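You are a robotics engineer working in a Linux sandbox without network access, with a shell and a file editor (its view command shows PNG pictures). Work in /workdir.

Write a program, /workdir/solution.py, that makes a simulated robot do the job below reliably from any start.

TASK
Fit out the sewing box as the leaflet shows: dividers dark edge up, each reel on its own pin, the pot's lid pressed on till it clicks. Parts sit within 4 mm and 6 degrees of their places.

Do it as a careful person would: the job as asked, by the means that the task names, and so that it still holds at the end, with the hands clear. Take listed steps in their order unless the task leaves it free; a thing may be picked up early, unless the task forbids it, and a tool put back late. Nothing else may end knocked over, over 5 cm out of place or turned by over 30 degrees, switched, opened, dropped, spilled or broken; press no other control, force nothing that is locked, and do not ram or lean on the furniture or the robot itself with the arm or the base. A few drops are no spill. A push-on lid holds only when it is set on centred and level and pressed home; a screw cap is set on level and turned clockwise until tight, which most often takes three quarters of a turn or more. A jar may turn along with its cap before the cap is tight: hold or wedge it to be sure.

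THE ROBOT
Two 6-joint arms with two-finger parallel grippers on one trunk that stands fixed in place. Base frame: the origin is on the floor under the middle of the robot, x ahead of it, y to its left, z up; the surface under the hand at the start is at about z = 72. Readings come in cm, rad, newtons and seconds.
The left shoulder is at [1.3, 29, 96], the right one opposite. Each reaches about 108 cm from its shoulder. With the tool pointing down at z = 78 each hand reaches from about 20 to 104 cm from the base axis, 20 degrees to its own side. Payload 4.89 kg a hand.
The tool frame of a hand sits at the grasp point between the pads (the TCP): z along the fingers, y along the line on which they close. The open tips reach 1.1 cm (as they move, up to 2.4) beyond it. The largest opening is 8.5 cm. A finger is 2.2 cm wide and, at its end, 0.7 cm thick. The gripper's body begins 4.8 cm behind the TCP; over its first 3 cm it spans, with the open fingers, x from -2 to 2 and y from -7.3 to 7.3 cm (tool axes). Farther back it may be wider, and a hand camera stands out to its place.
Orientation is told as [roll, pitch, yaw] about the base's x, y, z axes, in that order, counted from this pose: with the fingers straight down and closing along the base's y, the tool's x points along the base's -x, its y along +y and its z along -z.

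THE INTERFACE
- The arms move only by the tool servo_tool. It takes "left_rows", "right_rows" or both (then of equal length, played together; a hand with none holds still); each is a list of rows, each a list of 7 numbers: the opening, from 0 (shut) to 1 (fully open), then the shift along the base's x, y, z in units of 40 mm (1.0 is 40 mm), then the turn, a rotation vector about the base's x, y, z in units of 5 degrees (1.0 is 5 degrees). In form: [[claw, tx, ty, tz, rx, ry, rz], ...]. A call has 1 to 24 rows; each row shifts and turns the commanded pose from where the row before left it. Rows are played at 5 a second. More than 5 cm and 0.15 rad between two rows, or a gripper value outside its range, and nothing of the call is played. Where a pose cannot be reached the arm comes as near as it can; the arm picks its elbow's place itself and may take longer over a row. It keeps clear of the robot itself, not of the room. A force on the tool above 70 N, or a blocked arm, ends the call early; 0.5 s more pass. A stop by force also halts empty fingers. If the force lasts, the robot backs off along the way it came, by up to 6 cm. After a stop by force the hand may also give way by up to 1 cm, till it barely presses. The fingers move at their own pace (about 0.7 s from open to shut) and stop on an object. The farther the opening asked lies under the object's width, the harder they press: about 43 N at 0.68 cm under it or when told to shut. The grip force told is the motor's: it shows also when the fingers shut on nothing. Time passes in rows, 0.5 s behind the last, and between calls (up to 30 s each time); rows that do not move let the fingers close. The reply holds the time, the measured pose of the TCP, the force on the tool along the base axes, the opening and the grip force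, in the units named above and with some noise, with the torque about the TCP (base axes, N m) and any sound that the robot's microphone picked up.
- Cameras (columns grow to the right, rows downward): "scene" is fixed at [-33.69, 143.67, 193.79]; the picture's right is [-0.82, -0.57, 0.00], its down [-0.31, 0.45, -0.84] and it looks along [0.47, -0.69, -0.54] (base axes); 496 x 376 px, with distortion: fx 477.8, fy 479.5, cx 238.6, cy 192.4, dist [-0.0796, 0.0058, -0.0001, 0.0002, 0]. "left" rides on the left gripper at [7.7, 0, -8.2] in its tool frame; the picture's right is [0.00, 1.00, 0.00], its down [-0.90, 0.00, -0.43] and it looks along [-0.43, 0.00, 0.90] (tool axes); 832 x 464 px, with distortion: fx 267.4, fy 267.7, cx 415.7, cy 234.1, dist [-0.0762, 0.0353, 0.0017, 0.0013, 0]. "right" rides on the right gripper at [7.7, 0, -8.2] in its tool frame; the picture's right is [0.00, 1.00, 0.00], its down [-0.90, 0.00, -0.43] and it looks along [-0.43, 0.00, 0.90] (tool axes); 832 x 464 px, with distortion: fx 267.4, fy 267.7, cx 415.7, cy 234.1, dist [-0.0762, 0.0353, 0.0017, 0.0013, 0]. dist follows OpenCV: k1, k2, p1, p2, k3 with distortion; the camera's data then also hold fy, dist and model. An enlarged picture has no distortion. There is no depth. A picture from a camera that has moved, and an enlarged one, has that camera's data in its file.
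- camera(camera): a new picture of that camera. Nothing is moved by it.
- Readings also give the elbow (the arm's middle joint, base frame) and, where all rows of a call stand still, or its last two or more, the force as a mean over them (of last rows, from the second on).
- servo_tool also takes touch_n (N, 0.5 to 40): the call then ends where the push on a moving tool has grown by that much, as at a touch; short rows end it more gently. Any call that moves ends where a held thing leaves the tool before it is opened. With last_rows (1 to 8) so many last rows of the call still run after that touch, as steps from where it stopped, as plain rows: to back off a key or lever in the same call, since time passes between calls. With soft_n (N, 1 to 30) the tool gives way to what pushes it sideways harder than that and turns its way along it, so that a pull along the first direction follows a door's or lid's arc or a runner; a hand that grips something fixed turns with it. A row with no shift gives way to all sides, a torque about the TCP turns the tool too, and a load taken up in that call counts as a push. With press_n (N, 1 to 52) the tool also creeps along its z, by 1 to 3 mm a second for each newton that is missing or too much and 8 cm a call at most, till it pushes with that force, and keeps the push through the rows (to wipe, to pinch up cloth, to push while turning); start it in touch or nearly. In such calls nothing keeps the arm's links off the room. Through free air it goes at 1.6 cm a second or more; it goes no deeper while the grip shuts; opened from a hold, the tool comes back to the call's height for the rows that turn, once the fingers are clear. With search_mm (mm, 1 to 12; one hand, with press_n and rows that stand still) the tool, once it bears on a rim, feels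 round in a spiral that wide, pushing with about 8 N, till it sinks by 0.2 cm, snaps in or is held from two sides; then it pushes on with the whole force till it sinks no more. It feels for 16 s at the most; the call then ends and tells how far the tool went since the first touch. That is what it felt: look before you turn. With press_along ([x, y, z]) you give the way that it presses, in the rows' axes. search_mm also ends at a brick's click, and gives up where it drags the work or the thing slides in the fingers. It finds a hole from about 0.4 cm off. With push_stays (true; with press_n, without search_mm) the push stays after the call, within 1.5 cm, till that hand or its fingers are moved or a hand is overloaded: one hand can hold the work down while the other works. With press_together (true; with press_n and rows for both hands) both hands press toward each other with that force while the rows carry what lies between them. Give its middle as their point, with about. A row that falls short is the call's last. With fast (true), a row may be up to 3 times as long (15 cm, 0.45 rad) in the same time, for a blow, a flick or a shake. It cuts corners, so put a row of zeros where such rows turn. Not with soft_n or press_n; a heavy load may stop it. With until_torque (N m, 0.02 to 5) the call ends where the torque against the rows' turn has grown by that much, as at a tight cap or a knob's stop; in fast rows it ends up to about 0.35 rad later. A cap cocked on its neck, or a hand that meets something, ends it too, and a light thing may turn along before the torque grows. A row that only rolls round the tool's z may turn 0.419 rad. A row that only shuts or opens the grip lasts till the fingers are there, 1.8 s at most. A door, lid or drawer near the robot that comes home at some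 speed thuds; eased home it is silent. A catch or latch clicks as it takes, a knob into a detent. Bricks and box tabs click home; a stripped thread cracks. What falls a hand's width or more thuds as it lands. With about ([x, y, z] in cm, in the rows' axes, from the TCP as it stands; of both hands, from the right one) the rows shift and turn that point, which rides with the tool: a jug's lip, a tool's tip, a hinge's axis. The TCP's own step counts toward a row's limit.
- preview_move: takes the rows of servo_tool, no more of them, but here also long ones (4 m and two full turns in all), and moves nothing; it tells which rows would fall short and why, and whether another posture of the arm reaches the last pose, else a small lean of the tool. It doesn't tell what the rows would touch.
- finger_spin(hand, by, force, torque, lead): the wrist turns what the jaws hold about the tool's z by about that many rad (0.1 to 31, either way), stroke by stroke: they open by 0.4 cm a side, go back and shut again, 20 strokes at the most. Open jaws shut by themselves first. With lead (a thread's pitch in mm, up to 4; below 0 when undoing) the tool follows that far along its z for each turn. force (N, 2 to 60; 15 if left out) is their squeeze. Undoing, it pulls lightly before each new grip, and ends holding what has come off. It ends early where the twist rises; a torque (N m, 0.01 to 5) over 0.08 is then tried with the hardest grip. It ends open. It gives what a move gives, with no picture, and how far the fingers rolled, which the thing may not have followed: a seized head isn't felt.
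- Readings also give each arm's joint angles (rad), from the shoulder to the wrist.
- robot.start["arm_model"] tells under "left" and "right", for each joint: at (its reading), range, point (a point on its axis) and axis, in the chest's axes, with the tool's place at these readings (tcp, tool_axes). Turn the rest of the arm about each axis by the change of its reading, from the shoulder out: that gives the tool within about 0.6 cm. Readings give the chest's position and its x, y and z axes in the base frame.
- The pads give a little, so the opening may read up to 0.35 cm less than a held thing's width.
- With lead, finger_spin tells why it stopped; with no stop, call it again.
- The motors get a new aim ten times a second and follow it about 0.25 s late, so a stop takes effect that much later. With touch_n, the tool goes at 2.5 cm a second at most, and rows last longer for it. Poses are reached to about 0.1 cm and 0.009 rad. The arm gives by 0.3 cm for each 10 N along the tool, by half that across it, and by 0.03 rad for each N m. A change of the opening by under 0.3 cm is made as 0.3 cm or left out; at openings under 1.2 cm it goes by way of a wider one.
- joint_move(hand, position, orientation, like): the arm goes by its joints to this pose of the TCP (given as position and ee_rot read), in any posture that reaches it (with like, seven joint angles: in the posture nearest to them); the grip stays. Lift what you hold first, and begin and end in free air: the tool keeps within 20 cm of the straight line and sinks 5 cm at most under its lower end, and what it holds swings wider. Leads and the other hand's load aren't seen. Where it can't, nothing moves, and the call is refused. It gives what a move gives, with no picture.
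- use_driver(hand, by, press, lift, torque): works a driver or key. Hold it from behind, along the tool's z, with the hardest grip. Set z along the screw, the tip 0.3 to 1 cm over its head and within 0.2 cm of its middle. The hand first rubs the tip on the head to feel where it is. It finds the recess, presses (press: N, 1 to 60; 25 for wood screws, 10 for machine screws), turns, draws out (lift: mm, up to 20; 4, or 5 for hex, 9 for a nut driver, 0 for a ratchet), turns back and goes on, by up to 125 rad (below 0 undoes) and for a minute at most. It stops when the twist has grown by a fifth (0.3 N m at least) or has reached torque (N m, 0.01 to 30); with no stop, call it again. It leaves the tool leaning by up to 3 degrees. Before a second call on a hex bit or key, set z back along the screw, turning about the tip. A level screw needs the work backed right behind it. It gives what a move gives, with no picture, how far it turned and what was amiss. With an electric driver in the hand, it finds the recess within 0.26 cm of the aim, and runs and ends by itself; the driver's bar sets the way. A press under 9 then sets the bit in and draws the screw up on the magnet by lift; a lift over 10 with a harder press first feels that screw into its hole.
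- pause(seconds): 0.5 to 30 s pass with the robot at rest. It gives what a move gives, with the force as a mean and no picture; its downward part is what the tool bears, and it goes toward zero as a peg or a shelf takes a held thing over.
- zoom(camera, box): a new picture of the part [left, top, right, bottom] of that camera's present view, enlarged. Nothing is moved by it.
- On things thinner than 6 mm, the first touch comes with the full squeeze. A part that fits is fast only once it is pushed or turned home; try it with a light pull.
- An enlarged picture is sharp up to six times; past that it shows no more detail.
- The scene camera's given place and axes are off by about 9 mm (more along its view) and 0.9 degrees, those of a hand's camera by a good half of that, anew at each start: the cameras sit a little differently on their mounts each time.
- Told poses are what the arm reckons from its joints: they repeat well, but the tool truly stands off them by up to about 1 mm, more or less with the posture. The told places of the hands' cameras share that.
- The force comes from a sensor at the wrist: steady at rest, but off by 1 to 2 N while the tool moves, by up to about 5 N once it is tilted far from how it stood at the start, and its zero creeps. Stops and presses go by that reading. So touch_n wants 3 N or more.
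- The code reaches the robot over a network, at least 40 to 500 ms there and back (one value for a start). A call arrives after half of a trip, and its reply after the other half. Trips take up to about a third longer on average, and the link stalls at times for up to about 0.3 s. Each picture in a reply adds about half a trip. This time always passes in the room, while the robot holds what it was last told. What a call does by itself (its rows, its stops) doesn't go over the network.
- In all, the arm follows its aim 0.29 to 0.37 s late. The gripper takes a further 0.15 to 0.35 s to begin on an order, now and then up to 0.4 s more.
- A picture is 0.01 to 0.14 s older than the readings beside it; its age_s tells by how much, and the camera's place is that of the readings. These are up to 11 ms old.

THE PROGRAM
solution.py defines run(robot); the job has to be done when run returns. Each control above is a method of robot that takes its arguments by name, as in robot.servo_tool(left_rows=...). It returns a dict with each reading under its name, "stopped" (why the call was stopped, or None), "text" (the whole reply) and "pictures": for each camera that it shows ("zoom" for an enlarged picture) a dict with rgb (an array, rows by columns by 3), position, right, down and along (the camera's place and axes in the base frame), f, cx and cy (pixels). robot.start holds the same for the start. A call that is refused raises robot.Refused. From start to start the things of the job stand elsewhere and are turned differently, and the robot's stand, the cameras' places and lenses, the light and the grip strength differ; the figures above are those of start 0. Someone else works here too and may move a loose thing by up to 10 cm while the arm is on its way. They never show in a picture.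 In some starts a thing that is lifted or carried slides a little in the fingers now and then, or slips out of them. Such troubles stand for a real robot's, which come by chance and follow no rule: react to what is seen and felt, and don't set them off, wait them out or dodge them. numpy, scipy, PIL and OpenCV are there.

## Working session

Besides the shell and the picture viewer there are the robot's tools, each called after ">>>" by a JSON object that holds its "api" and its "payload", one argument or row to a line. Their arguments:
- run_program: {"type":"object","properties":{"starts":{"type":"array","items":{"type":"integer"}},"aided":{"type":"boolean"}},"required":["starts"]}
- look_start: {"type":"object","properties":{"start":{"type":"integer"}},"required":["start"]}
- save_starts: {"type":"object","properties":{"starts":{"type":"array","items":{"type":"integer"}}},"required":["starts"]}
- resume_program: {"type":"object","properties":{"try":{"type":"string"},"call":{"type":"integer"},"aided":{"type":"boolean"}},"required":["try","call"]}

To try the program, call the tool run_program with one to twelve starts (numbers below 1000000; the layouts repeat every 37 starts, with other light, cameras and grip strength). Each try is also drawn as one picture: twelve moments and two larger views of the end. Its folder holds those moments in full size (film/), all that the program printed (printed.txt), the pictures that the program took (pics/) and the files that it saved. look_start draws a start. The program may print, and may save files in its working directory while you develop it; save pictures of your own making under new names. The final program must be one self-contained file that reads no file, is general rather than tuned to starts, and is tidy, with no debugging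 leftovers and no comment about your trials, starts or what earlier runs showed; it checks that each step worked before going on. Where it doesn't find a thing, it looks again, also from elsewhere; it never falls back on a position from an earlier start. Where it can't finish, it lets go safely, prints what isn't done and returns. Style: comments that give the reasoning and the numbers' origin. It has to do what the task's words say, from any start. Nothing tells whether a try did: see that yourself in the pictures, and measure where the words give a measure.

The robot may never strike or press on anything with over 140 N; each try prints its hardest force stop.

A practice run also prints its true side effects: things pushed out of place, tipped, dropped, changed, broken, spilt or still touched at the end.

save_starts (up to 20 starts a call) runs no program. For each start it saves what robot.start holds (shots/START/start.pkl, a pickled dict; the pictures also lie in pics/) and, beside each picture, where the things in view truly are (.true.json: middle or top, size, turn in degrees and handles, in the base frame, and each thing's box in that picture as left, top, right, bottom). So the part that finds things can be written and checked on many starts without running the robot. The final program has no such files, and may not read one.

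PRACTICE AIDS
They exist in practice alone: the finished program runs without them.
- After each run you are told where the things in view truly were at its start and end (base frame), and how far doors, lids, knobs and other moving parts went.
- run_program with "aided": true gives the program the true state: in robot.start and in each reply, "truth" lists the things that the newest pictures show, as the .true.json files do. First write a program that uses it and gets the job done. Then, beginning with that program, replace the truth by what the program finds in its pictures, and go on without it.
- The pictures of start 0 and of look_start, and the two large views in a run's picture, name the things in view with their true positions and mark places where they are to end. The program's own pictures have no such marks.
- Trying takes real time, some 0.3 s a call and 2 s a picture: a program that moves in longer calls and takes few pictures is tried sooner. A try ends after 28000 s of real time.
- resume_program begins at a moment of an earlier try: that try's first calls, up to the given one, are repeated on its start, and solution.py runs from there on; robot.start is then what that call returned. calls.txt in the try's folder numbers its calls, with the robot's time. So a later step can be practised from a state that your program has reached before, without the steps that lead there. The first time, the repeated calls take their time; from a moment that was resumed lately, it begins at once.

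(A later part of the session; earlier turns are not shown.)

```bash
cd /workdir && cat src/f_hand.py && sed -n 1,330p src/g_job.py
```

```text
# --------------------------------------------------------------------------- an arm

OPEN = 8.52  # the opening that a gripper value of 1 gives
STILL = (np.zeros(3), np.zeros(3))


class Trouble(Exception):
    """A step did not work out. The caller looks at what there is and tries anew."""


class Hand:
    """One arm with its gripper and its camera. `T` is the tool's measured pose."""

    def __init__(self, robot, name):
        self.robot, self.name = robot, name
        model = robot.start["arm_model"][name]
        points, axes = np.array(model["point"]), np.array(model["axis"])
        self.base = points[0] + robot.start["chest position"]
        self.span = norm(np.cross(points[[3, 4]] - points[[1, 3]], axes[1])).sum()
        self.offset = (points[5] - points[0]) @ axes[1]
        self.knuckle = abs((points[6] - points[5]) @ axes[5])
        self.length = abs((model["tcp"] - points[5]) @ axes[6])
        self.asked, self.gripping, self.sounds = OPEN, False, []
        self.read(robot.start)
        self.lens = robot.start["pictures"][name]
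        self.mount = inverse(self.T) @ told_camera(self.lens)
        # These are found by Job.calibrate.
        self.correction, self.gains, self.table, self.calibrated = np.eye(4), np.ones(3), TABLE, False

    def read(self, reply):
        self.T = pose(reply[self.name + "_position"])
        self.T[:3, :3] = Rotation.from_euler("xyz", reply[self.name + "_ee_rot"]).as_matrix() @ np.diag([-1, 1, -1])
        self.opening = reply[self.name + "_opening"]
        self.force = np.array(reply[self.name + "_wrist_force"])
        self.torque = np.array(reply[self.name + "_wrist_torque"])
        self.sounds += [text for text in reply["text"].splitlines() if text.startswith("heard")]
        return reply["stopped"]

    def bearing(self, T):
        """The direction of the upright plane in which the arm bends, and the wrist as seen from the base."""
        wrist = T[:3, 3] - self.length * T[:3, 2] - self.base
        return np.arctan2(wrist[1], wrist[0]) - np.arcsin(np.clip(self.offset / norm(wrist[:2]), -1, 1)), wrist

    def roll(self, T):
        return wrap(heading_of(T) - self.bearing(T)[0])

    def reaches(self, T, slack=0):
        """Whether the posture is an easy one. In passing it may come nearer to the limits, with a `slack` of 1."""
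        bearing, wrist = self.bearing(T)
        side = np.array([-np.sin(bearing), np.cos(bearing), 0])
        forearm_end = wrist - self.offset * side - self.knuckle * unit(np.cross(T[:3, 2], side))
        return (14 - slack < norm(forearm_end) < self.span - 1.5 + slack  # the elbow is neither folded nor straight
                and (self.base + forearm_end)[2] > self.table + 10 - slack  # the wrist, 6 cm in radius, is off the table
                and abs(self.roll(T)) < 2.7 + 0.15 * slack  # its stops are at 3.05 rad
                and -np.sign(self.offset) * side @ T[:3, 2] < np.sin(rad(40 + 8 * slack)))  # open fingers stay off the forearm

    def rows(self, steps):
        """(shift, turn) steps in the servo tool's units of 4 cm and 5 degrees."""
        claw = min(max(self.asked / OPEN, 0), 1)
        return {self.name + "_rows": [[float(x) for x in (claw, *(shift / 4), *(np.degrees(turn) / 5))] for shift, turn in steps]}

    def play(self, steps, **options):
        """Plays the steps, 24 to a call. Returns why it stopped early."""
        for k in range(0, len(steps), 24):
            stopped = self.read(self.robot.servo_tool(**self.rows(steps[k:k + 24]), **options))
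            if stopped and self.gripping and "left the tool" in stopped:
                self.gripping = False
                raise Trouble("it slipped out of the fingers")
            if stopped:
                return stopped
        return None

    def stages(self, goals, pace):
        """Poses along straight lines, `pace` cm apart; the tool rolls the way round that avoids the wrist's stops."""
        for A, B in zip([self.T, *goals], goals):
            first, last = (self.bearing(T)[0] + self.roll(T) for T in (A, B))
            a, b = (inverse(pose(T[:3, 3], UP * heading)) @ T for T, heading in ((A, first), (B, last)))
            shift, tilt = (B - A)[:3, 3], turn_between(a, b)
            n = int(max(norm(shift) / pace, np.hypot(last - first, norm(tilt)) / min(pace / 15, 0.08 + pace / 70))) + 1
            for t in np.arange(1, n + 1) / n:
                yield pose(A[:3, 3] + t * shift, UP * (first + t * (last - first))) @ pose(turn=t * tilt) @ a

    def path(self, goals, pace):
        poses = [self.T, *self.stages(goals, pace)]
        return [((B - A)[:3, 3], turn_between(A, B)) for A, B in zip(poses, poses[1:])]

    def can_go(self, *goals):
        """Also asks the robot, which knows where the arm would meet its own body."""
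        if not (self.reaches(goals[-1]) and all(self.reaches(T, slack=1) for T in self.stages(goals, 5))):
            return False
        steps = next(steps for steps in (self.path(goals, pace) for pace in (15, 40, 400)) if len(steps) <= 24)
        try:
            return "would fall short" not in self.robot.preview_move(**self.rows(steps))["text"]
        except self.robot.Refused:
            return False

    def go(self, *goals, pace=3.0, tolerance=0.3):
        """Moves through free air and makes sure that it got there."""
        for legs in (goals, goals[-1:]):
            stopped = self.play(self.path(legs, pace) + [STILL])
            if stopped:
                raise Trouble(f"the {self.name} arm was stopped: {stopped}")
            if norm((self.T - goals[-1])[:3, 3]) < tolerance:
                return
        raise Trouble(f"the {self.name} arm did not get to its goal")

    def feel(self, *goals, force=5.0, pace=0.2):
        """Moves slowly and stops at a touch; returns whether it met something."""
        return self.play(self.path(goals, pace), touch_n=force) is not None

    def settle(self, goal, tolerance=0.035):
        """Works off what friction in the joints leaves over; a gain under 1 keeps that from hunting."""
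        for _ in range(6):
            shift, turn = (goal - self.T)[:3, 3], turn_between(self.T, goal)
            if norm(shift[:2]) < tolerance and abs(shift[2]) < 0.08 and abs(turn).max() < 0.007:
                return
            self.play([(0.7 * shift, 0.6 * turn * (abs(turn) > 0.004))])
            tolerance += 0.005

    def jaws(self, width):
        self.asked, self.gripping = width, False
        self.play([STILL, STILL])

    def grip(self, width):
        """Asked for 6 mm less than the width, the fingers press with about 40 N."""
        self.jaws(width - 0.6)
        self.gripping = self.opening > width - 0.35
        if not self.gripping:
            raise Trouble("the fingers shut on nothing")

    def view_pose(self, point, heading, lean, distance):
        """The pose that shows `point` 14 degrees off the camera's axis, where the fingers do not hide it."""
        T = tool_pose((0, 0, 0), heading, lean)
        sight = distance * np.array([0, -np.sin(rad(14)), np.cos(rad(14))])
        return shifted(T, point - apply(T @ self.mount, sight))

    def look(self, points=None, margin=1.0):
        """A picture, enlarged so that it just holds the points with a margin in cm."""
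        size = np.array(self.lens["rgb"].shape[1::-1])
        low, high = np.zeros(2), size
        if points is not None:
            q = apply(inverse(self.T @ self.mount @ self.correction), points)
            scale, centre = self.lens["f"] / np.maximum(q[:, 2:], 1), [self.lens["cx"], self.lens["cy"]]
            low = np.clip(((q[:, :2] - margin) * scale).min(axis=0) + centre, 0, size)
            high = np.clip(((q[:, :2] + margin) * scale).max(axis=0) + centre, 0, size)
        half = size / 2 * np.clip(((high - low) / size).max(), 1 / 6, 1)
        middle = np.clip((low + high) / 2, half, size - half)
        reply = self.robot.zoom(camera=self.name, box=[int(x) for x in (*(middle - half), *(middle + half))])
        picture = reply["pictures"]["zoom"]
        self.T = told_camera(picture) @ inverse(self.mount)
        return View(picture, self.correction, self.gains, self.T, self.opening)


# --------------------------------------------------------------------------- the job

TRAY_OFFSET = 27  # from the middle of the box to that of a tray set down beside it
CARRY = 20  # the tool's height over the table while it turns a fallen part, which may hang down by 10 cm
CLEAR = 7.5  # over the table nothing stands higher than the pincushion in the box, 6.6 cm
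HOVER = CLEAR + 2.5  # the tool's height at which its fingertips clear that


@dataclass(eq=False)
class Part:
    name: str
    kind: Kind
    seat: np.ndarray  # where it belongs, in the box's frame
    side: int  # the side of the box on which it is looked for first
    pose: np.ndarray = None  # where it was last seen while loose
    fitted: np.ndarray = None  # where it sits in the box's frame, once that has been checked
    last: np.ndarray = None  # where to look first, once it has been lost
    avoid: list = field(default_factory=list)  # tool poses at which taking it has failed


def leaflet():
    """The parts and their places, in the leaflet's order."""
    def seat(column, row, z=FLOOR, yaw=np.pi / 2):
        return pose((column * PITCH_X, row * PITCH_Y, z), UP * yaw)

    parts = [Part(f"{name} long divider", LONG, seat(0, row, yaw=0), -1) for name, row in (("back", 0.5), ("front", -0.5))]
    parts += [Part(f"{name} short divider", SHORT, seat(column, 0), -1) for name, column in (("left", -0.5), ("right", 0.5))]
    for row, colours in ((1, ("red", "orange", "yellow")), (0, ("green", "blue", "purple"))):
        parts += [Part(f"{colour} reel", reel_kind(colour), seat(k - 1, row), 1) for k, colour in enumerate(colours)]
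    return parts + [Part("pincushion", CUSHION, seat(-0.996, -0.995), 1), Part("button pot", POT, seat(0, -1), 1),
                    Part("thimble", THIMBLE, seat(1, -1, PEG_TOP - 2.0), 1), Part("lid", LID, seat(0, -1, 4.45), 1)]


def cheapest_first(options):
    return sorted(options, key=lambda option: option[0])


def twins(kind, T):
    """All the poses in which the thing looks as it does at T."""
    return [T @ pose(turn=UP * a) for a in np.arange(0, 6.28, kind.period or rad(15))]


def grip_pose(kind, lean):
    """The tool's pose in the part's frame. The pads, 1.1 cm to each side, are centred on what they cover."""
    lowest = kind.clear + 1.1 * abs(np.sin(lean))
    middle = (lowest + min(kind.height, 4.4)) / 2
    return tool_pose((kind.grip_x, 0, middle), 0, lean) @ pose(UP * ((middle - lowest) / np.cos(lean) - tip_reach(kind.width)))


def clash(tool, opening, obstacles):
    """How deep the gripper, with 1.5 mm to spare, would cut into the obstacles."""
    return gripper_shape(round(opening, 1)).depth(apply(inverse(tool), obstacles)).max(initial=-0.15) + 0.15


@dataclass
class Pick:
    """A way to pick up a fallen part, and to set it down again better."""
    tool: np.ndarray
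    width: float
    spare: float  # the fingers may be stopped this far short and still hold it
    lean: float  # of the tool, as it sets the part down
    flat: bool  # a divider, squarely held by its two long edges
    cost: float


def picks(kind, T):
    """Yields grips that close level. Leaning the tool then turns the part about that line, by up to 85 degrees."""
    shape, divider = kind.shape, kind in DIVIDERS
    size, lines = np.ptp(shape.corners, axis=0), []
    for edge in (T[:3, 2], T[:3, 1], *(X[:3, 0] for X in twins(kind, T))):
        y = np.cross(UP, edge)
        if norm(y) > 0.3 and all(unit(y) @ other < 0.995 for other in lines):
            lines += [unit(y), -unit(y)]
    if divider:
        spots = [(k * size[0], 0, size[2] / 2) for k in (0, -0.28, 0.28, -0.42, 0.42)]
    else:
        spots = [(0, 0, k * min(size[2], 4.4)) for k in (0.72, 0.5)]
    for y, (rank, spot) in itertools.product(lines, enumerate(spots)):
        across, width, spot = abs(y @ T[:3, :3]), np.ptp(apply(T, shape.corners) @ y), apply(T, spot)
        spot += y * (y @ (apply(T, shape.middle) - spot))
        skew = np.arccos(min(1, max(across[2], across[:2].max() if kind.period else norm(across[:2]))))
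        if width > OPEN - 1.2 or skew > (0.8 if divider else 0.45):
            continue
        # `square` is the lean at which the tool would point straight at the part's top, or else at a side.
        ahead, endwise = np.cross(y, UP), across[2] > 0.7
        top = T[:3, 0 if endwise or divider else 2]
        square = np.arctan2(-top @ ahead, top[2])
        if endwise or divider:
            square = wrap(square, np.pi / 2) * bool(kind.period)
        section = apply(T, shape.corners * (not divider, 1, 1))[:, 2] + divider * (spot - apply(T, shape.middle))[2]
        for lean in {np.clip(square, rad(-20), rad(35)), *([] if divider else rad([-20, 0, 20]))}:
            # Let go less than 27 degrees from a face, it settles on that face; each quarter turn left takes another round.
            wanted = [(abs(k), wrap(lean - square - k * np.pi / 2)) for k in (0, 1, -1, 2)]
            rounds, ideal = next(option for option in wanted if rad(-20 - 27) < option[1] < rad(65 + 27))
            final = np.clip(ideal, rad(-20), rad(65))
            bite = min(spot[2] - section.min() - 0.08, 0.3 + endwise if divider else 0.9)
            tool = tool_pose(spot, np.arctan2(ahead[1], ahead[0]), lean) @ pose(-UP * tip_reach(width))
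            tool = shifted(tool, UP * (1.1 * abs(np.sin(lean)) * (not divider) - bite))
            cost = 1.5 * (rounds + endwise) + 3 * skew + 1.5 * abs(ideal - final) + 0.5 * abs(lean) + 0.1 * rank
            for aside in (0,) if divider else (0, -0.6, 0.6):
                yield Pick(shifted(tool, aside * ahead), width, max(bite - 0.25, 0.25), final, divider and endwise and skew < 0.14, cost + abs(aside))


def deviation(kind, T, seat):
    """How far a part's middle is from its place, and by what angle it is off."""
    angle = min(norm(turn_between(X, seat)) for X in twins(kind, T)) if kind.period else np.arccos(min(T[:3, 2] @ seat[:3, 2], 1))
    return norm(apply(T - seat, kind.shape.middle)), angle


class Job:
    def __init__(self, robot):
        self.hands = [Hand(robot, name) for name in ("left", "right")]
        self.troubles = (Trouble, robot.Refused)
        self.hand = self.hands[0]  # the one at work; the other is parked
        self.parts = leaflet()
        self.pot = next(p for p in self.parts if p.kind is POT)
        self.box = None
        self.part = None  # the one being worked on
        self.source = None  # the pose from which it was taken
        self.held = None  # its pose in the tool's frame, while it is in the fingers

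    # ---- getting about

    @property
    def forward(self):
        return yaw_of(self.box) + np.pi / 2

    def contents(self, but=None):
        return [(p.kind.shape, self.box @ p.fitted) for p in self.parts if p is not but and p.fitted is not None]

    def things(self, but=None):
        loose = [(p.kind.shape, p.pose) for p in self.parts if p is not but and p.pose is not None]
        return [(BOX.shape, self.box), *self.contents(but), *loose]

    def route(self, goal, *beyond):
        """Up, across and down; by way of the box if the arm would meet its own body. None if there is no way there and beyond."""
        hand = self.hand
        start, end = (at_height(T, max(T[2, 3], hand.table + HOVER)) for T in (hand.T, goal))
        over_box = at_height(tool_pose(self.box[:3, 3], self.forward), max(start[2, 3], end[2, 3]))
        ways = [start, end, goal], [start, over_box, end, goal]
        return next((way for way in ways if hand.can_go(*way, *beyond)), None)

    def travel(self, goal, *beyond, tolerance=0.3):
        """Goes there if there is a way; returns whether there was."""
        way = self.route(goal, *beyond)
        if way:
            self.hand.go(*way, tolerance=tolerance)
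        return bool(way)

    def park(self, hand):
        """Out to its own side, clear of the other arm and higher than the leaflet (27 cm)."""
        height = hand.table + 36
        rest = tool_pose((hand.base[0] + 40, hand.base[1] + 8 * np.sign(hand.base[1]), height), 0)
        rise = at_height(hand.T, height)
        for _ in range(10):
            if not hand.reaches(rise):
                rise = shifted(rise, 0.1 * (rest - rise)[:3, 3])
        hand.go(at_height(hand.T, max(hand.T[2, 3], hand.table + HOVER)), rise, rest, pace=4)

    def use(self, hand):
        if hand is not self.hand:
            self.park(self.hand)
            self.hand = hand
        if not hand.calibrated:
            self.calibrate()

    def nearest_hand(self, point):
        return min(self.hands, key=lambda hand: norm((point - hand.base)[:2]) - 10 * (hand is self.hand))

    def view_from(self, point, turn, lean, distance):
        """Moves the camera over a point, leaning more or less where the reach wants that."""
        self.hand.asked = OPEN
        leans = [lean + extra for extra in (0, 10, -10, 20, -20, 30) if -25 <= lean + extra <= 45]
        return any(self.travel(self.hand.view_pose(point, self.forward + rad(turn), rad(a), distance), tolerance=3) for a in leans)

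    def look_round(self, point, reach):
        """Three pictures from well apart, which fix all six freedoms of a thing."""
        patch, views = point + circle(reach, 0, reach), []
        for turn, lean in ((0, 5), (60, 35), (-60, 35), (0, 40), (30, 30), (-30, 30)):
            if len(views) < 3 and self.view_from(point, turn, lean, 17 + reach):
                views.append(self.hand.look(patch, 0))
        if len(views) < 2:
            raise Trouble("the camera cannot be brought round it")
        return views

    # ---- the box

    def find_box(self):
        """Looks down on its last place, or else out from the parking places, first ahead and then to the sides."""
        if self.hand.calibrated:
            with suppress(Trouble):
                self.view_from(apply(self.box, UP * 2.5), 0, 5, 30)
                return self.check_box(self.hand.look(apply(self.box, BOX.shape.corners), 6))
        for turn in (0, -0.7, 0.7):
            found = []
            for hand in self.hands:
                self.park(hand)
                heading = turn * np.sign(hand.base[1])
                hand.go(tool_pose(hand.T[:3, 3], heading))
                ahead = pose(hand.T[:3, 3] + (15 * np.cos(heading), 15 * np.sin(heading), 0))
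                found += self.box_sightings(hand.look(), ahead, 55)
            quality, T = best_of(found)
            if quality > SEEN:
                self.box = T
                return self.use(self.nearest_hand(apply(T, (-TRAY_OFFSET, 0, 0))))
        raise Trouble("the box is not in sight")

    def calibrate(self):
        """Finds how the camera truly sits on the hand: from all sides it must see the box in one place.

        Turning about the vertical shows its sideways errors, and leaning shows those along the tool.
        """
        hand, sightings, tints = self.hand, [], []
        rim = BOX.paint[0][1][::8]
        table = np.vstack([line((-10, y, 0), (10, y, 0), 20) for y in (-13, -12, -11, 11, 12, 13)])

        def misfit(x):
            box, correction = pose(x[:3], UP * x[3]), pose(x[4:7], x[7:])
            gaps = [apply(told @ correction @ seen - box, rim).ravel() / 0.05 for told, seen in sightings]
            # The mounts are stated to be off by about 0.5 cm and 0.5 degrees.
            return np.concatenate([*gaps, x[4:7] / 0.5, x[7:] / 0.01, [(x[2] - TABLE) / 0.3]])

        gap = np.inf
        for turn, lean, distance in ((0, 5, 32), (0, 30, 22), (70, 10, 25), (0, -15, 24), (-70, 10, 25), (-30, 25, 22), (30, 25, 22)):
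            if len(sightings) == 5 or not self.view_from(apply(self.box, UP * 2.5), turn, lean, distance):
                continue
            view = hand.look(apply(self.box, BOX.shape.corners), 1 if sightings else 6)
            T = self.spot_box(view, depth=1.8)
            T, share = fit([view], self.filled_box.shape, T, [1, 1, 1, 0.03, 0.03, 0.03], (), (0.3, 0.2, 0.12, 0.08, 0.06))
            if share > SEEN:
                sightings.append((view.told, inverse(view.camera) @ T))
                tints.append(view.colours(apply(T, table), [(BOX.shape, T)]) / hand.gains)
                x = least_squares(misfit, np.r_[T[:3, 3], yaw_of(T), np.zeros(6)], x_scale="jac").x
                self.box, hand.correction, hand.table = pose(x[:3], UP * x[3]), pose(x[4:7], x[7:]), x[2]
                gap = 0.05 * abs(misfit(x)[:-7]).max()
        if len(sightings) < 3 or gap > 0.25:
            raise Trouble(f"the {hand.name} camera's views of the box do not agree")
        tints = np.vstack(tints)
        hand.gains = np.clip(TABLE_TINT / np.median(tints / (tints[:, :1] + 1e-3), axis=0), 0.85, 1.15)
        hand.calibrated = True

    @property
    def filled_box(self):
        return replace(BOX, shape=BOX.shape.holding([(p.kind.shape, p.fitted) for p in self.parts if p.fitted is not None]))

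    def box_sightings(self, view, near, reach, depth=1.8):
        """Once parts hide its pins, it is taken to be the same way round as before."""
        kind = self.filled_box
        found = locate_box(view, kind, at_height(near, self.hand.table), reach, self.in_hand(), depth)
        return [(quality, T) for quality, T in found if not kind.shape.load or T[:3, 0] @ self.box[:3, 0] > 0]

    def spot_box(self, view, depth=0.0):
        """Someone may have moved the box by 10 cm, so it is sought 14 cm round its last place."""
        quality, T = best_of(self.box_sightings(view, self.box, 14, depth))
        return T if quality > 0.3 else self.box

    def check_box(self, view):
        """Measures the box anew. It is light, and gives way a little at each part."""
        def refit(T):
            _, T = track([view], kind, T, self.in_hand(), 0.4)
            return fit([view], kind.shape, T, [0.2, 0.2, 0.1, 0.002, 0.002, 0.02], self.in_hand(), (0.08, 0.06))[::-1]

        kind = self.filled_box
        share, T = refit(self.box)
        # Moved by just one compartment, it would still show two thirds of its edges in place.
        if share < 0.72:
            share, T = best_of([(share, T), refit(T), refit(self.spot_box(view))])
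        if share < SEEN:
            raise Trouble("the box is not where it was")
        self.box = pose(apply(T, UP * RIM) - UP * RIM, UP * yaw_of(T))

    def in_hand(self):
        return [] if self.held is None else [(self.part.kind.shape, self.hand.T @ self.held)]

    # ---- finding and taking a part

    def survey(self, point, turn=0, reach=14):
        """Looks at a patch of the table from two places and notes all the loose parts on it."""
        self.use(self.nearest_hand(point))
        hand, rest = self.hand, pose((*point[:2], self.hand.table + TRAY_FLOOR), UP * self.forward)
        patch = apply(rest, [(x, y, z) for x in (-reach, reach) for y in (-reach, reach) for z in (0, 3)])
        views = [hand.look(patch, 0) for lean in (0, 25) if self.view_from(rest[:3, 3], turn, lean, 2.2 * reach)]
        # Of two like parts the later is served first, so that the one that is missing is missed at once.
        waiting = [p for p in self.parts[::-1] if p.fitted is None]
        for part in waiting:
            if views and part.pose is not None and norm((part.pose - rest)[:2, 3]) < reach + 2:
                part.pose = None
        kinds = dict.fromkeys(p.kind for p in waiting if p.pose is None)
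        found = [(*sighting, kind) for kind in kinds
                 for sighting in locate(views, kind, rest, reach + 2, (hand.table, rest[2, 3]), self.things(), 4 if kind in (*DIVIDERS, THIMBLE) else 2)]
        # The surest sightings claim their room first; long dividers before the short ones that would fit into them.
        for quality, T, kind in sorted(found, key=lambda s: -s[0] - 0.1 * (s[2] is LONG)):
            part = next((p for p in waiting if p.kind is kind and p.pose is None), None)
            if part and quality > SEEN and not overlap(kind.shape, T, self.things()) and paint_match(views, kind, T, self.things()) > 0.4:
                part.pose = self.set_down(T)

    def set_down(self, T):
        """Levels a measured pose on the table or a tray, whichever is nearer."""
        z = min(self.hand.table, self.hand.table + TRAY_FLOOR, key=lambda z: abs(z - T[2, 3]))
        return pose((*T[:2, 3], z), UP * yaw_of(T))

    def find(self, part, upset):
        """Searches where it was last, on its side of the box, and then all round.

        A part that may have been `upset` is looked at from all sides even if it seems to stand.
        """
        def beside(x, y):
            return apply(self.box, (x * part.side, y, 0))

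        searches = [] if part.last is None else [(part.last, 0, 15)]
        searches += [(beside(TRAY_OFFSET, 2), 0, 14), (beside(TRAY_OFFSET, 2), -40, 18)]
        searches += [(beside(x, y), 0, 16) for x, y in ((5, 0), (45, 2), (27, -16), (0, -16), (-27, 2))]
        for point, turn, reach in searches:
            if part.pose is None and part.fitted is None:
                self.survey(point, turn, reach)
                if part.pose is None or upset:
                    self.salvage(part, point)
        if part.pose is None and part.fitted is None:
            raise Trouble("it is not in sight")

    def obstacles(self, part, point):
        """Points on and in the other things that are near enough to be in the gripper's way."""
        points = np.vstack([apply(T, np.vstack([shape.edges[:, :3], shape.corners, shape.filling])) for shape, T in self.things(part)])
        return points[norm(points - point) < 10]

    def ranked_twins(self, hand, part, T, grip, opening, heading, avoid=()):
        """The like poses of a part at which a grip is in reach, as (cost, pose). Those with room for it come first."""
        obstacles, options = self.obstacles(part, T[:3, 3]), []
```

```bash
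cd /workdir && sed -n 330,810p src/g_job.py
```

```text
        obstacles, options = self.obstacles(part, T[:3, 3]), []
        for X in twins(part.kind, T):
            tool = X @ grip
            if hand.reaches(tool) and hand.reaches(shifted(tool, UP * (CLEAR + 1))):
                cost = abs(wrap(heading_of(tool) - heading)) + 5 * clash(tool, opening, obstacles)
                cost += 2 * sum(norm(turn_between(tool, failed)) < 0.6 for failed in avoid)
                options.append((cost, X))
        return cheapest_first(options)

    def approach(self, part):
        """Chooses the hand and the grip, upright if the reach allows, and moves over the part. Returns the grip."""
        kind, options = part.kind, []
        for hand, lean in itertools.product(self.hands, rad([0, 5, 10, 15, 20, -10])):
            grip = grip_pose(kind, lean)
            # Facing the back of the box keeps the camera away from the leaflet.
            for putting, seat in self.ranked_twins(hand, part, self.box @ part.seat, grip, kind.width + 0.5, self.forward - 0.1)[:1]:
                cost = putting + 2 * abs(lean) + 0.8 * (hand is not self.hand)
                options += [(cost + taking, hand, grip, source, inverse(self.box) @ seat)
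                            for taking, source in self.ranked_twins(hand, part, part.pose, grip, kind.width + 1.2, yaw_of(seat), part.avoid)]
        for _, hand, grip, source, seat in cheapest_first(options)[:80]:
            self.use(hand)
            hand.asked = min(kind.width + 3.5, OPEN)
            taking, putting = source @ grip, self.box @ seat @ grip
            if self.travel(at_height(taking, hand.table + HOVER), taking, *(shifted(T, UP * CLEAR) for T in (taking, putting)), putting):
                part.pose, part.seat = source, seat
                return grip
        raise Trouble("no hand reaches both it and its place")

    def recheck(self, part, reach, least):
        """A close look at a loose part. Returns how far it is from where it was thought to be."""
        view = self.hand.look(apply(part.pose, part.kind.shape.corners), reach + 0.5)
        quality, T = track([view], part.kind, self.set_down(part.pose), self.things(part), reach)
        before, part.pose = part.pose, self.set_down(T)
        if quality < least:
            raise Trouble("it is no longer where it was")
        return norm(apply(part.pose - before, part.kind.shape.corners)[:, :2]).max()

    def take(self, part):
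        kind = part.kind
        for _ in range(3):
            grip, hand = self.approach(part), self.hand
            if self.recheck(part, 1.0, least=0.45) < 0.6:
                break
        goal = part.pose @ grip
        hand.asked = kind.width + 1.2
        hand.go(at_height(goal, hand.T[2, 3]))
        hand.settle(at_height(goal, hand.T[2, 3]), 0.06)
        if hand.feel(goal, force=5, pace=0.4) and hand.T[2, 3] > goal[2, 3] + 0.3:
            part.avoid.append(goal)
            raise Trouble("the fingers met something on their way down")
        # Between the fingers it stands in deep shade, and shows less of itself.
        if self.recheck(part, 0.5, least=0.25) > 0.35:
            raise Trouble("it has been moved")
        held = inverse(hand.T) @ part.pose
        hand.grip(kind.width)
        self.check_grip(part)
        self.held, self.source, part.pose = held, part.pose, None
        hand.go(shifted(hand.T, UP * 1.5), pace=0.6)

    def check_grip(self, part):
        if abs(self.hand.opening - part.kind.width) > 0.3:
            raise Trouble("it is not in the fingers")

    # ---- putting a part in

    def over_seat(self, part, height, aside=0.0):
        """The tool pose that holds the part over its place, with its foot at this height over the table."""
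        return self.box @ at_height(part.seat, height) @ pose((aside, 0, 0)) @ inverse(self.held)

    def slanted(self, part, height, along, slant, nudge):
        """The tool pose that has the part's near edge at this height, and the rest of it higher."""
        level = shifted(self.box @ at_height(part.seat, height) @ pose((along, 0, 0)), nudge)
        edge = apply(level, (part.kind.shape.corners[:, 0].min(), 0, 0))
        return turned(level, edge, -level[:3, 1] * rad(slant)) @ inverse(self.held)

    def measure_held(self, part, squared=False):
        """Measures the box and the part in the fingers from one camera pose, so that the camera's errors cancel."""
        hand, shape = self.hand, part.kind.shape
        self.check_grip(part)
        wide = hand.look(apply(self.box, BOX.shape.corners))
        points = apply(hand.T @ self.held, shape.edges[shape.edges[:, 0] < (-3.5 if part.kind in DIVIDERS else 2.5), :3])
        if part.kind is LID:
            points = np.vstack([points, apply(self.box @ self.pot.fitted, POT.shape.corners)])
        close = hand.look(points, 1.5 if part.kind in DIVIDERS else 1.0)
        best, share = fit_held(close, part.kind, hand.T @ self.held, squared)
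        if share < 0.3:
            raise Trouble("it cannot be made out in the fingers")
        self.held = inverse(hand.T) @ best
        self.check_box(wide)
        if part.kind is LID:
            # The pot has 3 mm of play in its compartment, and the lid goes where the pot is.
            others = self.things(self.pot) + self.in_hand()
            T = slide([close], POT.shape, [self.box @ self.pot.seat], grid((0.15, 0.35), 0.05, self.box[:3, :2].T), others)
            T, share = fit([close], POT.shape, T, [0.1, 0.1, 0.01, 0.002, 0.002, 0.002], others, (0.1, 0.07))
            if share > SEEN:
                self.pot.fitted = inverse(self.box) @ T

    def line_up(self, part):
        """Carries the part over its place and down to 1.5 cm above it, looking after each move."""
        hand, kind = self.hand, part.kind
        for _ in range(4):
            goal = self.over_seat(part, kind.entry + 1.5, kind.aside)
            high = shifted(goal, UP * (CLEAR - 1 - kind.entry))
            hand.go(at_height(hand.T, high[2, 3]), high, pace=2.5)
            if hand.feel(goal, force=5, pace=0.4):
                hand.go(shifted(hand.T, UP * 1.0), pace=0.5)
            self.measure_held(part)
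            goal = self.over_seat(part, kind.entry + 1.5, kind.aside)
            if norm((goal - hand.T)[:2, 3]) < 0.6 and norm(turn_between(hand.T, goal)) < 0.06:
                return
        raise Trouble("it does not come to rest over its place")

    def gap(self, part):
        """How far the held part's foot is above its seat."""
        return (self.hand.T @ self.held - self.box @ part.seat)[2, 3]

    def square_up(self, part, offset):
        """Set down on the rim beside its place, a part levels itself in the fingers and shows its true height."""
        hand, kind = self.hand, part.kind
        start = shifted(self.over_seat(part, kind.entry + 0.5), offset)
        hand.feel(at_height(start, hand.T[2, 3]), start, pace=0.3)
        if not hand.feel(shifted(start, -UP * 1.6), force=10, pace=0.12):
            raise Trouble("it did not come down on the rim")
        T = hand.T @ self.held
        self.held = inverse(hand.T) @ pose((*T[:2, 3], self.box[2, 3] + kind.entry), UP * yaw_of(T))
        hand.go(shifted(hand.T, UP * 1.0), self.over_seat(part, kind.entry + 1.2, kind.aside), pace=0.7)
        self.measure_held(part, squared=True)

    def ease(self, goals, force, shift, turn=STILL[1]):
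        """Feels its way down. Where friction holds the part on a lead-in, it sways under a push of about 3 N."""
        hand = self.hand
        for scale in (1, 1.6):
            if not hand.feel(*goals, force=force, pace=0.1):
                return True
            sways = [(k * scale * shift, k * scale * turn) for k in (1, 0, -1, -1, 0, 1)]
            hand.play([(-UP * 0.08, STILL[1]), *sways])
            goals = goals[-1:]
        return not hand.feel(*goals, force=force, pace=0.1)

    def lower(self, part, nudge):
        """Straight down over a pin or into a compartment."""
        hand = self.hand
        start = shifted(self.over_seat(part, part.kind.entry + 0.35), nudge)
        hand.feel(start)
        hand.settle(start)
        end = shifted(hand.T, -UP * (self.gap(part) + 0.3))
        if not hand.feel(shifted(hand.T, -UP * 0.8), force=4, pace=0.1):
            hand.feel(end, force=5, pace=0.2)

    def lower_divider(self, part, nudge):
        """A divider has 0.4 mm of play at each end and no lead-in there, so it goes in one end first."""
        def stage(depth, along, slant):
            return self.slanted(part, RIM - depth, along, slant, nudge)

        hand = self.hand
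        self.square_up(part, -self.box[:3, :2] @ np.sign(part.seat[:2, 3].round(1)))
        x, y = (self.box @ part.seat)[:3, :2].T
        start = stage(-0.3, 0.13, 2)
        hand.feel(shifted(start, UP * 0.3), start, pace=0.3)
        hand.settle(start)
        if not self.ease([stage(0.3, 0.13, 2)], 4, 0.12 * y):
            return
        # With the near end pressed against its wall, the far end has all the play to itself. It sways about the near one.
        if not self.ease([stage(0.3, -0.15, 2), stage(1.0, -0.2, 2), stage(1.1, -0.12, 0)], 6, 0.09 * y, 0.01 * UP):
            return
        # Half way down, the notches of crossing dividers meet.
        if self.ease([shifted(hand.T, -UP * (self.gap(part) - 0.6))], 8, 0.12 * x):
            hand.feel(shifted(hand.T, -UP * 1.2), force=9, pace=0.15)

    def lower_lid(self, part, nudge):
        """The lid has 0.5 mm of play and no lead-in. Its near edge is hooked over the pot first, and centres it."""
        def over_pot():
            return (self.box @ (self.pot.fitted - part.seat))[:3, 3] * (1, 1, 0)

        hand, rim = self.hand, part.kind.entry
        self.square_up(part, over_pot() + 0.4 * hand.T[:3, 1])
        nudge = nudge + over_pot()
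        start = self.slanted(part, rim + 0.3, -0.35, 12, nudge)
        hand.go(shifted(start, UP * 0.3), start, pace=0.7)
        hand.settle(start)
        if hand.feel(shifted(start, -UP * 0.6), force=4, pace=0.1):
            return
        hand.feel(self.slanted(part, rim - 0.3, 0.3, 12, nudge), force=4, pace=0.1)
        hand.feel(self.slanted(part, rim - 0.3, 0.3, 0, nudge), force=4, pace=0.25)
        # On its way down it takes the pot back to the middle of the compartment.
        hand.feel(self.over_seat(part, rim - 0.5), self.over_seat(part, rim - 1.1), force=5, pace=0.1)

    def put_in(self, part):
        hand = self.hand
        lower = self.lower_divider if part.kind in DIVIDERS else self.lower_lid if part.kind is LID else self.lower
        for x, y in ((0, 0), (0, 0), (0.1, 0.1), (-0.1, -0.1), (0.1, -0.1), (-0.1, 0.1)):
            self.line_up(part)
            lower(part, self.box[:3, :2] @ (x, y))
            self.check_grip(part)
            if self.gap(part) < part.kind.seated:
                part.fitted = part.seat
                self.let_go()
                return
        raise Trouble("it does not go into its place")

    def let_go(self):
        """Opens no wider than a compartment allows, and rises clear."""
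        hand, self.held = self.hand, None
        hand.jaws(hand.opening + 0.55)
        hand.play(hand.path([at_height(hand.T, max(hand.T[2, 3], hand.table + HOVER + 1))], 1.0) + [STILL])

    def accept(self, part, T):
        """Notes a part as fitted if pose T is well within the task's 4 mm and 6 degrees of its place."""
        off, angle = deviation(part.kind, T, self.box @ part.seat)
        if off < 0.35 and angle < rad(4):
            part.pose, part.fitted = None, inverse(self.box) @ T

    def check_seats(self, parts):
        """Looks whether parts sit in their places; in doubt, again from all sides."""
        self.hand.jaws(OPEN)
        view = self.hand.look(apply(self.box, BOX.shape.corners))
        self.check_box(view)
        for part in parts:
            shape, seat = part.kind.shape, self.box @ part.seat
            part.fitted, part.last = None, apply(seat, shape.middle)
            for doubt in (False, True):
                if part.fitted is None:
                    views = self.look_round(part.last, shape.radius + 2) if doubt else [view]
                    T, share = fit(views, shape, seat, [0.15, 0.15, 0.1, 0.01, 0.02, 0.02], self.things(part), (0.3, 0.2, 0.1, 0.07))
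                    if share > 0.4:
                        self.accept(part, T)
            if part.fitted is None:
                raise Trouble(f"the {part.name} does not sit in its place")

    def press_lid(self, part):
        """Presses on the lid's middle with both fingertips, harder each time, till it clicks."""
        hand = self.hand
        hand.jaws(1.5)
        top = apply(self.box @ part.fitted, UP * (LID.height + tip_reach(1.5)))
        goal = tool_pose(top, self.forward)
        hand.go(at_height(goal, hand.T[2, 3]), shifted(goal, UP * 1.5))
        hand.feel(shifted(goal, -UP * 0.5), force=4, pace=0.12)
        for force in (15, 25, 35, 45, 52):
            if not self.clicked():
                hand.play([STILL] * 6, press_n=force)
        hand.feel(shifted(hand.T, UP * 0.5), force=40)
        self.let_go()
        if not self.clicked():
            part.fitted = None
            raise Trouble("it did not click")

    def clicked(self):
        return any("snap" in sound or "click" in sound for sound in self.hand.sounds)

    # ---- a part that has fallen

    def salvage(self, part, point):
        """Looks for a part that lies anyhow near `point`, or stands hemmed in, and stands it on the bare table."""
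        kind = part.kind
        for _ in range(10):
            T, part.pose = self.find_fallen(part, point), None
            if T is None:
                return
            if kind.reversible and T[2, 2] < 0:
                T = kind.flipped(T)
            part.last = apply(T, kind.shape.middle)
            hemmed_in = sum(norm((failed - T)[:2, 3]) < 3 for failed in part.avoid) > 1
            if tilt_of(T) < rad(4) and T[2, 3] < self.hand.table + TRAY_FLOOR + 0.3 and not hemmed_in:
                part.pose = self.set_down(T)
            elif kind is not LID:
                self.accept(part, T)
            if part.pose is not None or part.fitted is not None:
                return
            pick = self.pick_up(part, T)
            if pick and pick.flat:
                self.hand_over(part)
            elif pick:
                self.lay_down(part, pick.lean)
            point = part.last
            self.use(self.nearest_hand(point))
        raise Trouble("it could not be stood up")

    def find_fallen(self, part, point):
        """A wide search, unless the part is known roughly, and then a close one. Returns its pose."""
        kind, others, T = part.kind, self.things(part), part.pose
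        if T is None:
            point = np.r_[point[:2], self.hand.table + 3.5]
            quality, T = best_of(locate_fallen(self.look_round(point, 16), kind, point, 16, others))
            if quality < 0.15:
                return None
        point = apply(T, kind.shape.middle)
        views = self.look_round(point, kind.shape.radius + 3)
        found = [track_fallen(views, kind, T, others)]
        if found[0][0] < SURE:
            found += locate_fallen(views, kind, point, 5, others)
        quality, T = best_of(found)
        if quality < SEEN - 0.05 and part.pose is not None:
            part.pose = None
            return self.find_fallen(part, point)
        return T if quality > SEEN - 0.05 else None

    def pick_up(self, part, T):
        """Takes a fallen part by the grip that has most room and gains most. Returns that grip if it holds."""
        hand, kind, options = self.hand, part.kind, []
        for X in [T, kind.flipped(T)][:1 + kind.reversible]:
            for pick in picks(kind, X):
                cost = pick.cost + 8 * clash(pick.tool, pick.width + 0.8, self.obstacles(part, pick.tool[:3, 3]))
                cost += 1.5 * sum(norm((pick.tool - failed)[:3, 3]) < 3 and abs(pick.tool[:3, 1] @ failed[:3, 1]) > 0.8 for failed in part.avoid)
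                options.append((cost + 0.1 * abs(hand.roll(pick.tool)), pick, X))
        for _, pick, X in cheapest_first(options):
            above = at_height(pick.tool, max(pick.tool[2, 3] + 4, hand.table + HOVER + 1))
            hand.asked = pick.width + 0.8
            if self.travel(above, pick.tool):
                break
        else:
            raise Trouble("it lies where the hand cannot get at it")
        hand.settle(above, 0.06)
        if hand.feel(shifted(pick.tool, UP * 0.8), pace=0.4) or hand.feel(pick.tool, force=4, pace=0.12):
            if hand.T[2, 3] > pick.tool[2, 3] + pick.spare - 0.1:
                part.avoid.append(pick.tool)
                part.pose = T
                hand.go(above, pace=1)
                return None
            hand.go(shifted(hand.T, UP * 0.15))
        hand.grip(np.ptp(kind.shape.corners, axis=0)[:2].min())
        if kind in DIVIDERS and hand.opening < 1:
            # Taken askew, it has turned till the pads hold its faces.
            y = hand.T[:3, 1]
            X = turned(X, apply(X, kind.shape.middle), X[:3, 0] * np.arctan((y @ X[:3, 2]) / (y @ X[:3, 1])))
            pick.flat = False
        self.held, self.source = inverse(hand.T) @ X, X
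        hand.go(shifted(hand.T, UP * 1.5), pace=0.5)
        hand.go(at_height(hand.T, hand.table + CARRY), pace=1.5)
        return pick

    def bare_spots(self, part, near):
        """Free places on the table in front of the box and the trays."""
        spots = apply(self.box, [(x, y, 0) for y in (-18, -21) for x in (0, -12, 12, -24, 24)])
        room = part.kind.shape.radius + 5
        free = [spot for spot in spots if all(norm(T[:3, 3] - spot) > room for _, T in self.things(part))]
        return sorted(free, key=lambda spot: norm((spot - near)[:2]))

    def lay_down(self, part, lean):
        """Sets the held part on a bare spot, with the gripper's body away from the box."""
        hand, kind = self.hand, part.kind
        turns = (90, -90) if kind in DIVIDERS else (0, 30, -30, 60, -60, 85, -85)
        for spot, turn in itertools.product(self.bare_spots(part, (self.box + hand.T)[:3, 3] / 2), turns):
            tool = tool_pose(spot, self.forward + rad(turn), lean)
            if kind in DIVIDERS and (tool @ self.held)[2, 2] < -0.7:
                tool = tool @ pose(turn=(0.5, 0, 0))  # upside down, it is made to tip onto its face
            corners = apply(tool @ self.held, kind.shape.corners)
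            tool = shifted(tool, spot - (*corners[:, :2].mean(axis=0), corners[:, 2].min()))
            if hand.reaches(tool) and self.travel(at_height(tool, hand.table + CARRY), tool, *self.retreat(tool)):
                return self.release_at(part, tool)
        raise Trouble("there is no bare spot to set it on")

    def retreat(self, tool):
        """The fingers draw back along themselves, and then rise and come upright."""
        back = tool @ pose(-UP * 4)
        return back, shifted(back, UP * 12), tool_pose(back[:3, 3] + UP * 12, heading_of(tool))

    def release_at(self, part, tool):
        """Lowers the held part till it bears on the table, and lets it go gently."""
        hand = self.hand
        hand.go(at_height(tool, hand.table + CARRY), shifted(tool, UP * 5), pace=2)
        if not (hand.feel(shifted(tool, UP * 1.0), pace=0.4) or hand.feel(shifted(tool, -UP * 1.5), force=4, pace=0.12)):
            raise Trouble("there is no table under it")
        part.pose, self.held = hand.T @ self.held, None
        part.last = apply(part.pose, part.kind.shape.middle)
        hand.go(shifted(hand.T, UP * 0.1))
        hand.jaws(hand.opening + 0.5)
        hand.jaws(hand.opening + 1.5)
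        hand.go(*self.retreat(hand.T), pace=1.5, tolerance=3)

    def hand_over(self, part):
        """No lean turns a flat divider on edge, so the other hand takes it by its faces in mid-air.

        The two tools stand at right angles, each tilted by 45 degrees toward its own side.
        """
        giver, taker = self.hand, next(hand for hand in self.hands if hand is not self.hand)
        x = inverse(self.held)[0, 3]
        options = []
        for rank, spot in enumerate(self.bare_spots(part, (giver.base + taker.base) / 2 + (45, 0, 0))):
            for yaw, heading in itertools.product(np.arange(8) * np.pi / 4, (0, np.pi)):
                taking = tool_pose((x - 7 * np.sign(x + 1), 0, 1.1 + tip_reach(0.5)), heading)
                station = pose(spot + UP * CARRY, UP * yaw) @ pose(turn=(-np.sign(self.held[2, 1]) * np.pi / 4, 0, 0))
                given, taken = station @ inverse(self.held), station @ taking
                stood = min((pose(spot, UP * (self.forward + turn)) @ taking for turn in rad([-75, 75, -105, 105])), key=lambda T: abs(taker.roll(T)))
                apart = unit(taken[:2, 2]) @ unit(giver.base - taker.base)[:2]
                if apart > 0.5 and giver.reaches(given) and taker.reaches(taken) and taker.reaches(stood):
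                    options.append((0.3 * rank - 2 * apart + 0.2 * abs(taker.roll(taken)), given, taken, stood))
        for _, given, taken, stood in cheapest_first(options):
            if giver.can_go(given):
                break
        else:
            return self.lay_down(part, 0)
        giver.go(given, pace=2)
        taker.asked = 3.0
        taker.go(taken @ pose(-UP * 15), taken @ pose(-UP * 3))
        taker.settle(taken @ pose(-UP * 3), 0.06)
        if taker.feel(taken, pace=0.3):
            self.park(taker)
            raise Trouble("the other hand met it on the way")
        taker.grip(part.kind.width)
        self.held, self.hand = inverse(taken) @ given @ self.held, taker
        giver.jaws(giver.opening + 2)
        giver.go(giver.T @ pose(-UP * 15))
        self.park(giver)
        self.release_at(part, stood)
        self.use(giver)

    # ---- the whole job

    def recover(self, part):
        """After a trouble: a part that is still held goes back to where it was taken; the hand rises clear."""
        hand = self.hand
        if self.held is not None:
            # What falls lands a little behind the place where the arm comes to a halt.
            back = (self.source - hand.T)[:3, 3] * (1, 1, 0)
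            part.last = hand.T[:3, 3] + back * min(1, 5 / (norm(back) + 1e-6))
            if hand.gripping:
                with suppress(Trouble):
                    hand.go(at_height(hand.T, max(hand.T[2, 3], hand.table + CARRY)), pace=1)
                    tool = self.source @ inverse(self.held)
                    hand.go(at_height(tool, hand.T[2, 3]), shifted(tool, UP * CLEAR))
                    hand.settle(shifted(tool, UP * CLEAR))
                    hand.feel(shifted(tool, -UP * 0.5), pace=0.3)
                    part.last = self.source[:3, 3]
        elif part.pose is not None:
            part.last = part.pose[:3, 3]
        part.pose = None
        self.let_go()

    def fit_part(self, part):
        self.part, upset = part, part.last is not None
        for attempt in range(6):
            try:
                if attempt or self.box is None:
                    self.find_box()
                self.find(part, upset)
                if part.fitted is None:
                    self.take(part)
                    upset = True
                    self.hand.sounds.clear()
                    self.put_in(part)
                else:
                    self.view_from(apply(self.box, UP * 2.5), 0, 5, 26)
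                self.check_seats([part])
                if part.kind is LID:
                    self.press_lid(part)
                return
            except self.troubles as trouble:
                print(f"{part.name}: {trouble}")
                upset |= attempt > 0
                self.recover(part)
        part.fitted = None
        raise Trouble(f"the {part.name} could not be fitted")

    def work(self):
        """Fits the parts in order. A last look checks them all again; the lid hides the pot, and stands for it."""
        for _ in range(3):
            for part in self.undone():
                self.fit_part(part)
            try:
                self.view_from(apply(self.box, UP * 2.5), 0, 5, 26)
                return self.check_seats([part for part in self.parts if part is not self.pot])
            except self.troubles as trouble:
                print(f"last look: {trouble}")
                self.find_box()

    def undone(self):
        return [part for part in self.parts if part.fitted is None]


def run(robot):
    job = Job(robot)
    try:
        job.work()
    except job.troubles as trouble:
        print(f"Stopped: {trouble}.")
    with suppress(*job.troubles):
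        job.park(job.hand)
    undone = ", ".join(part.name for part in job.undone())
    print(f"Not fitted: {undone}." if undone else "The sewing box is fitted out.")
```

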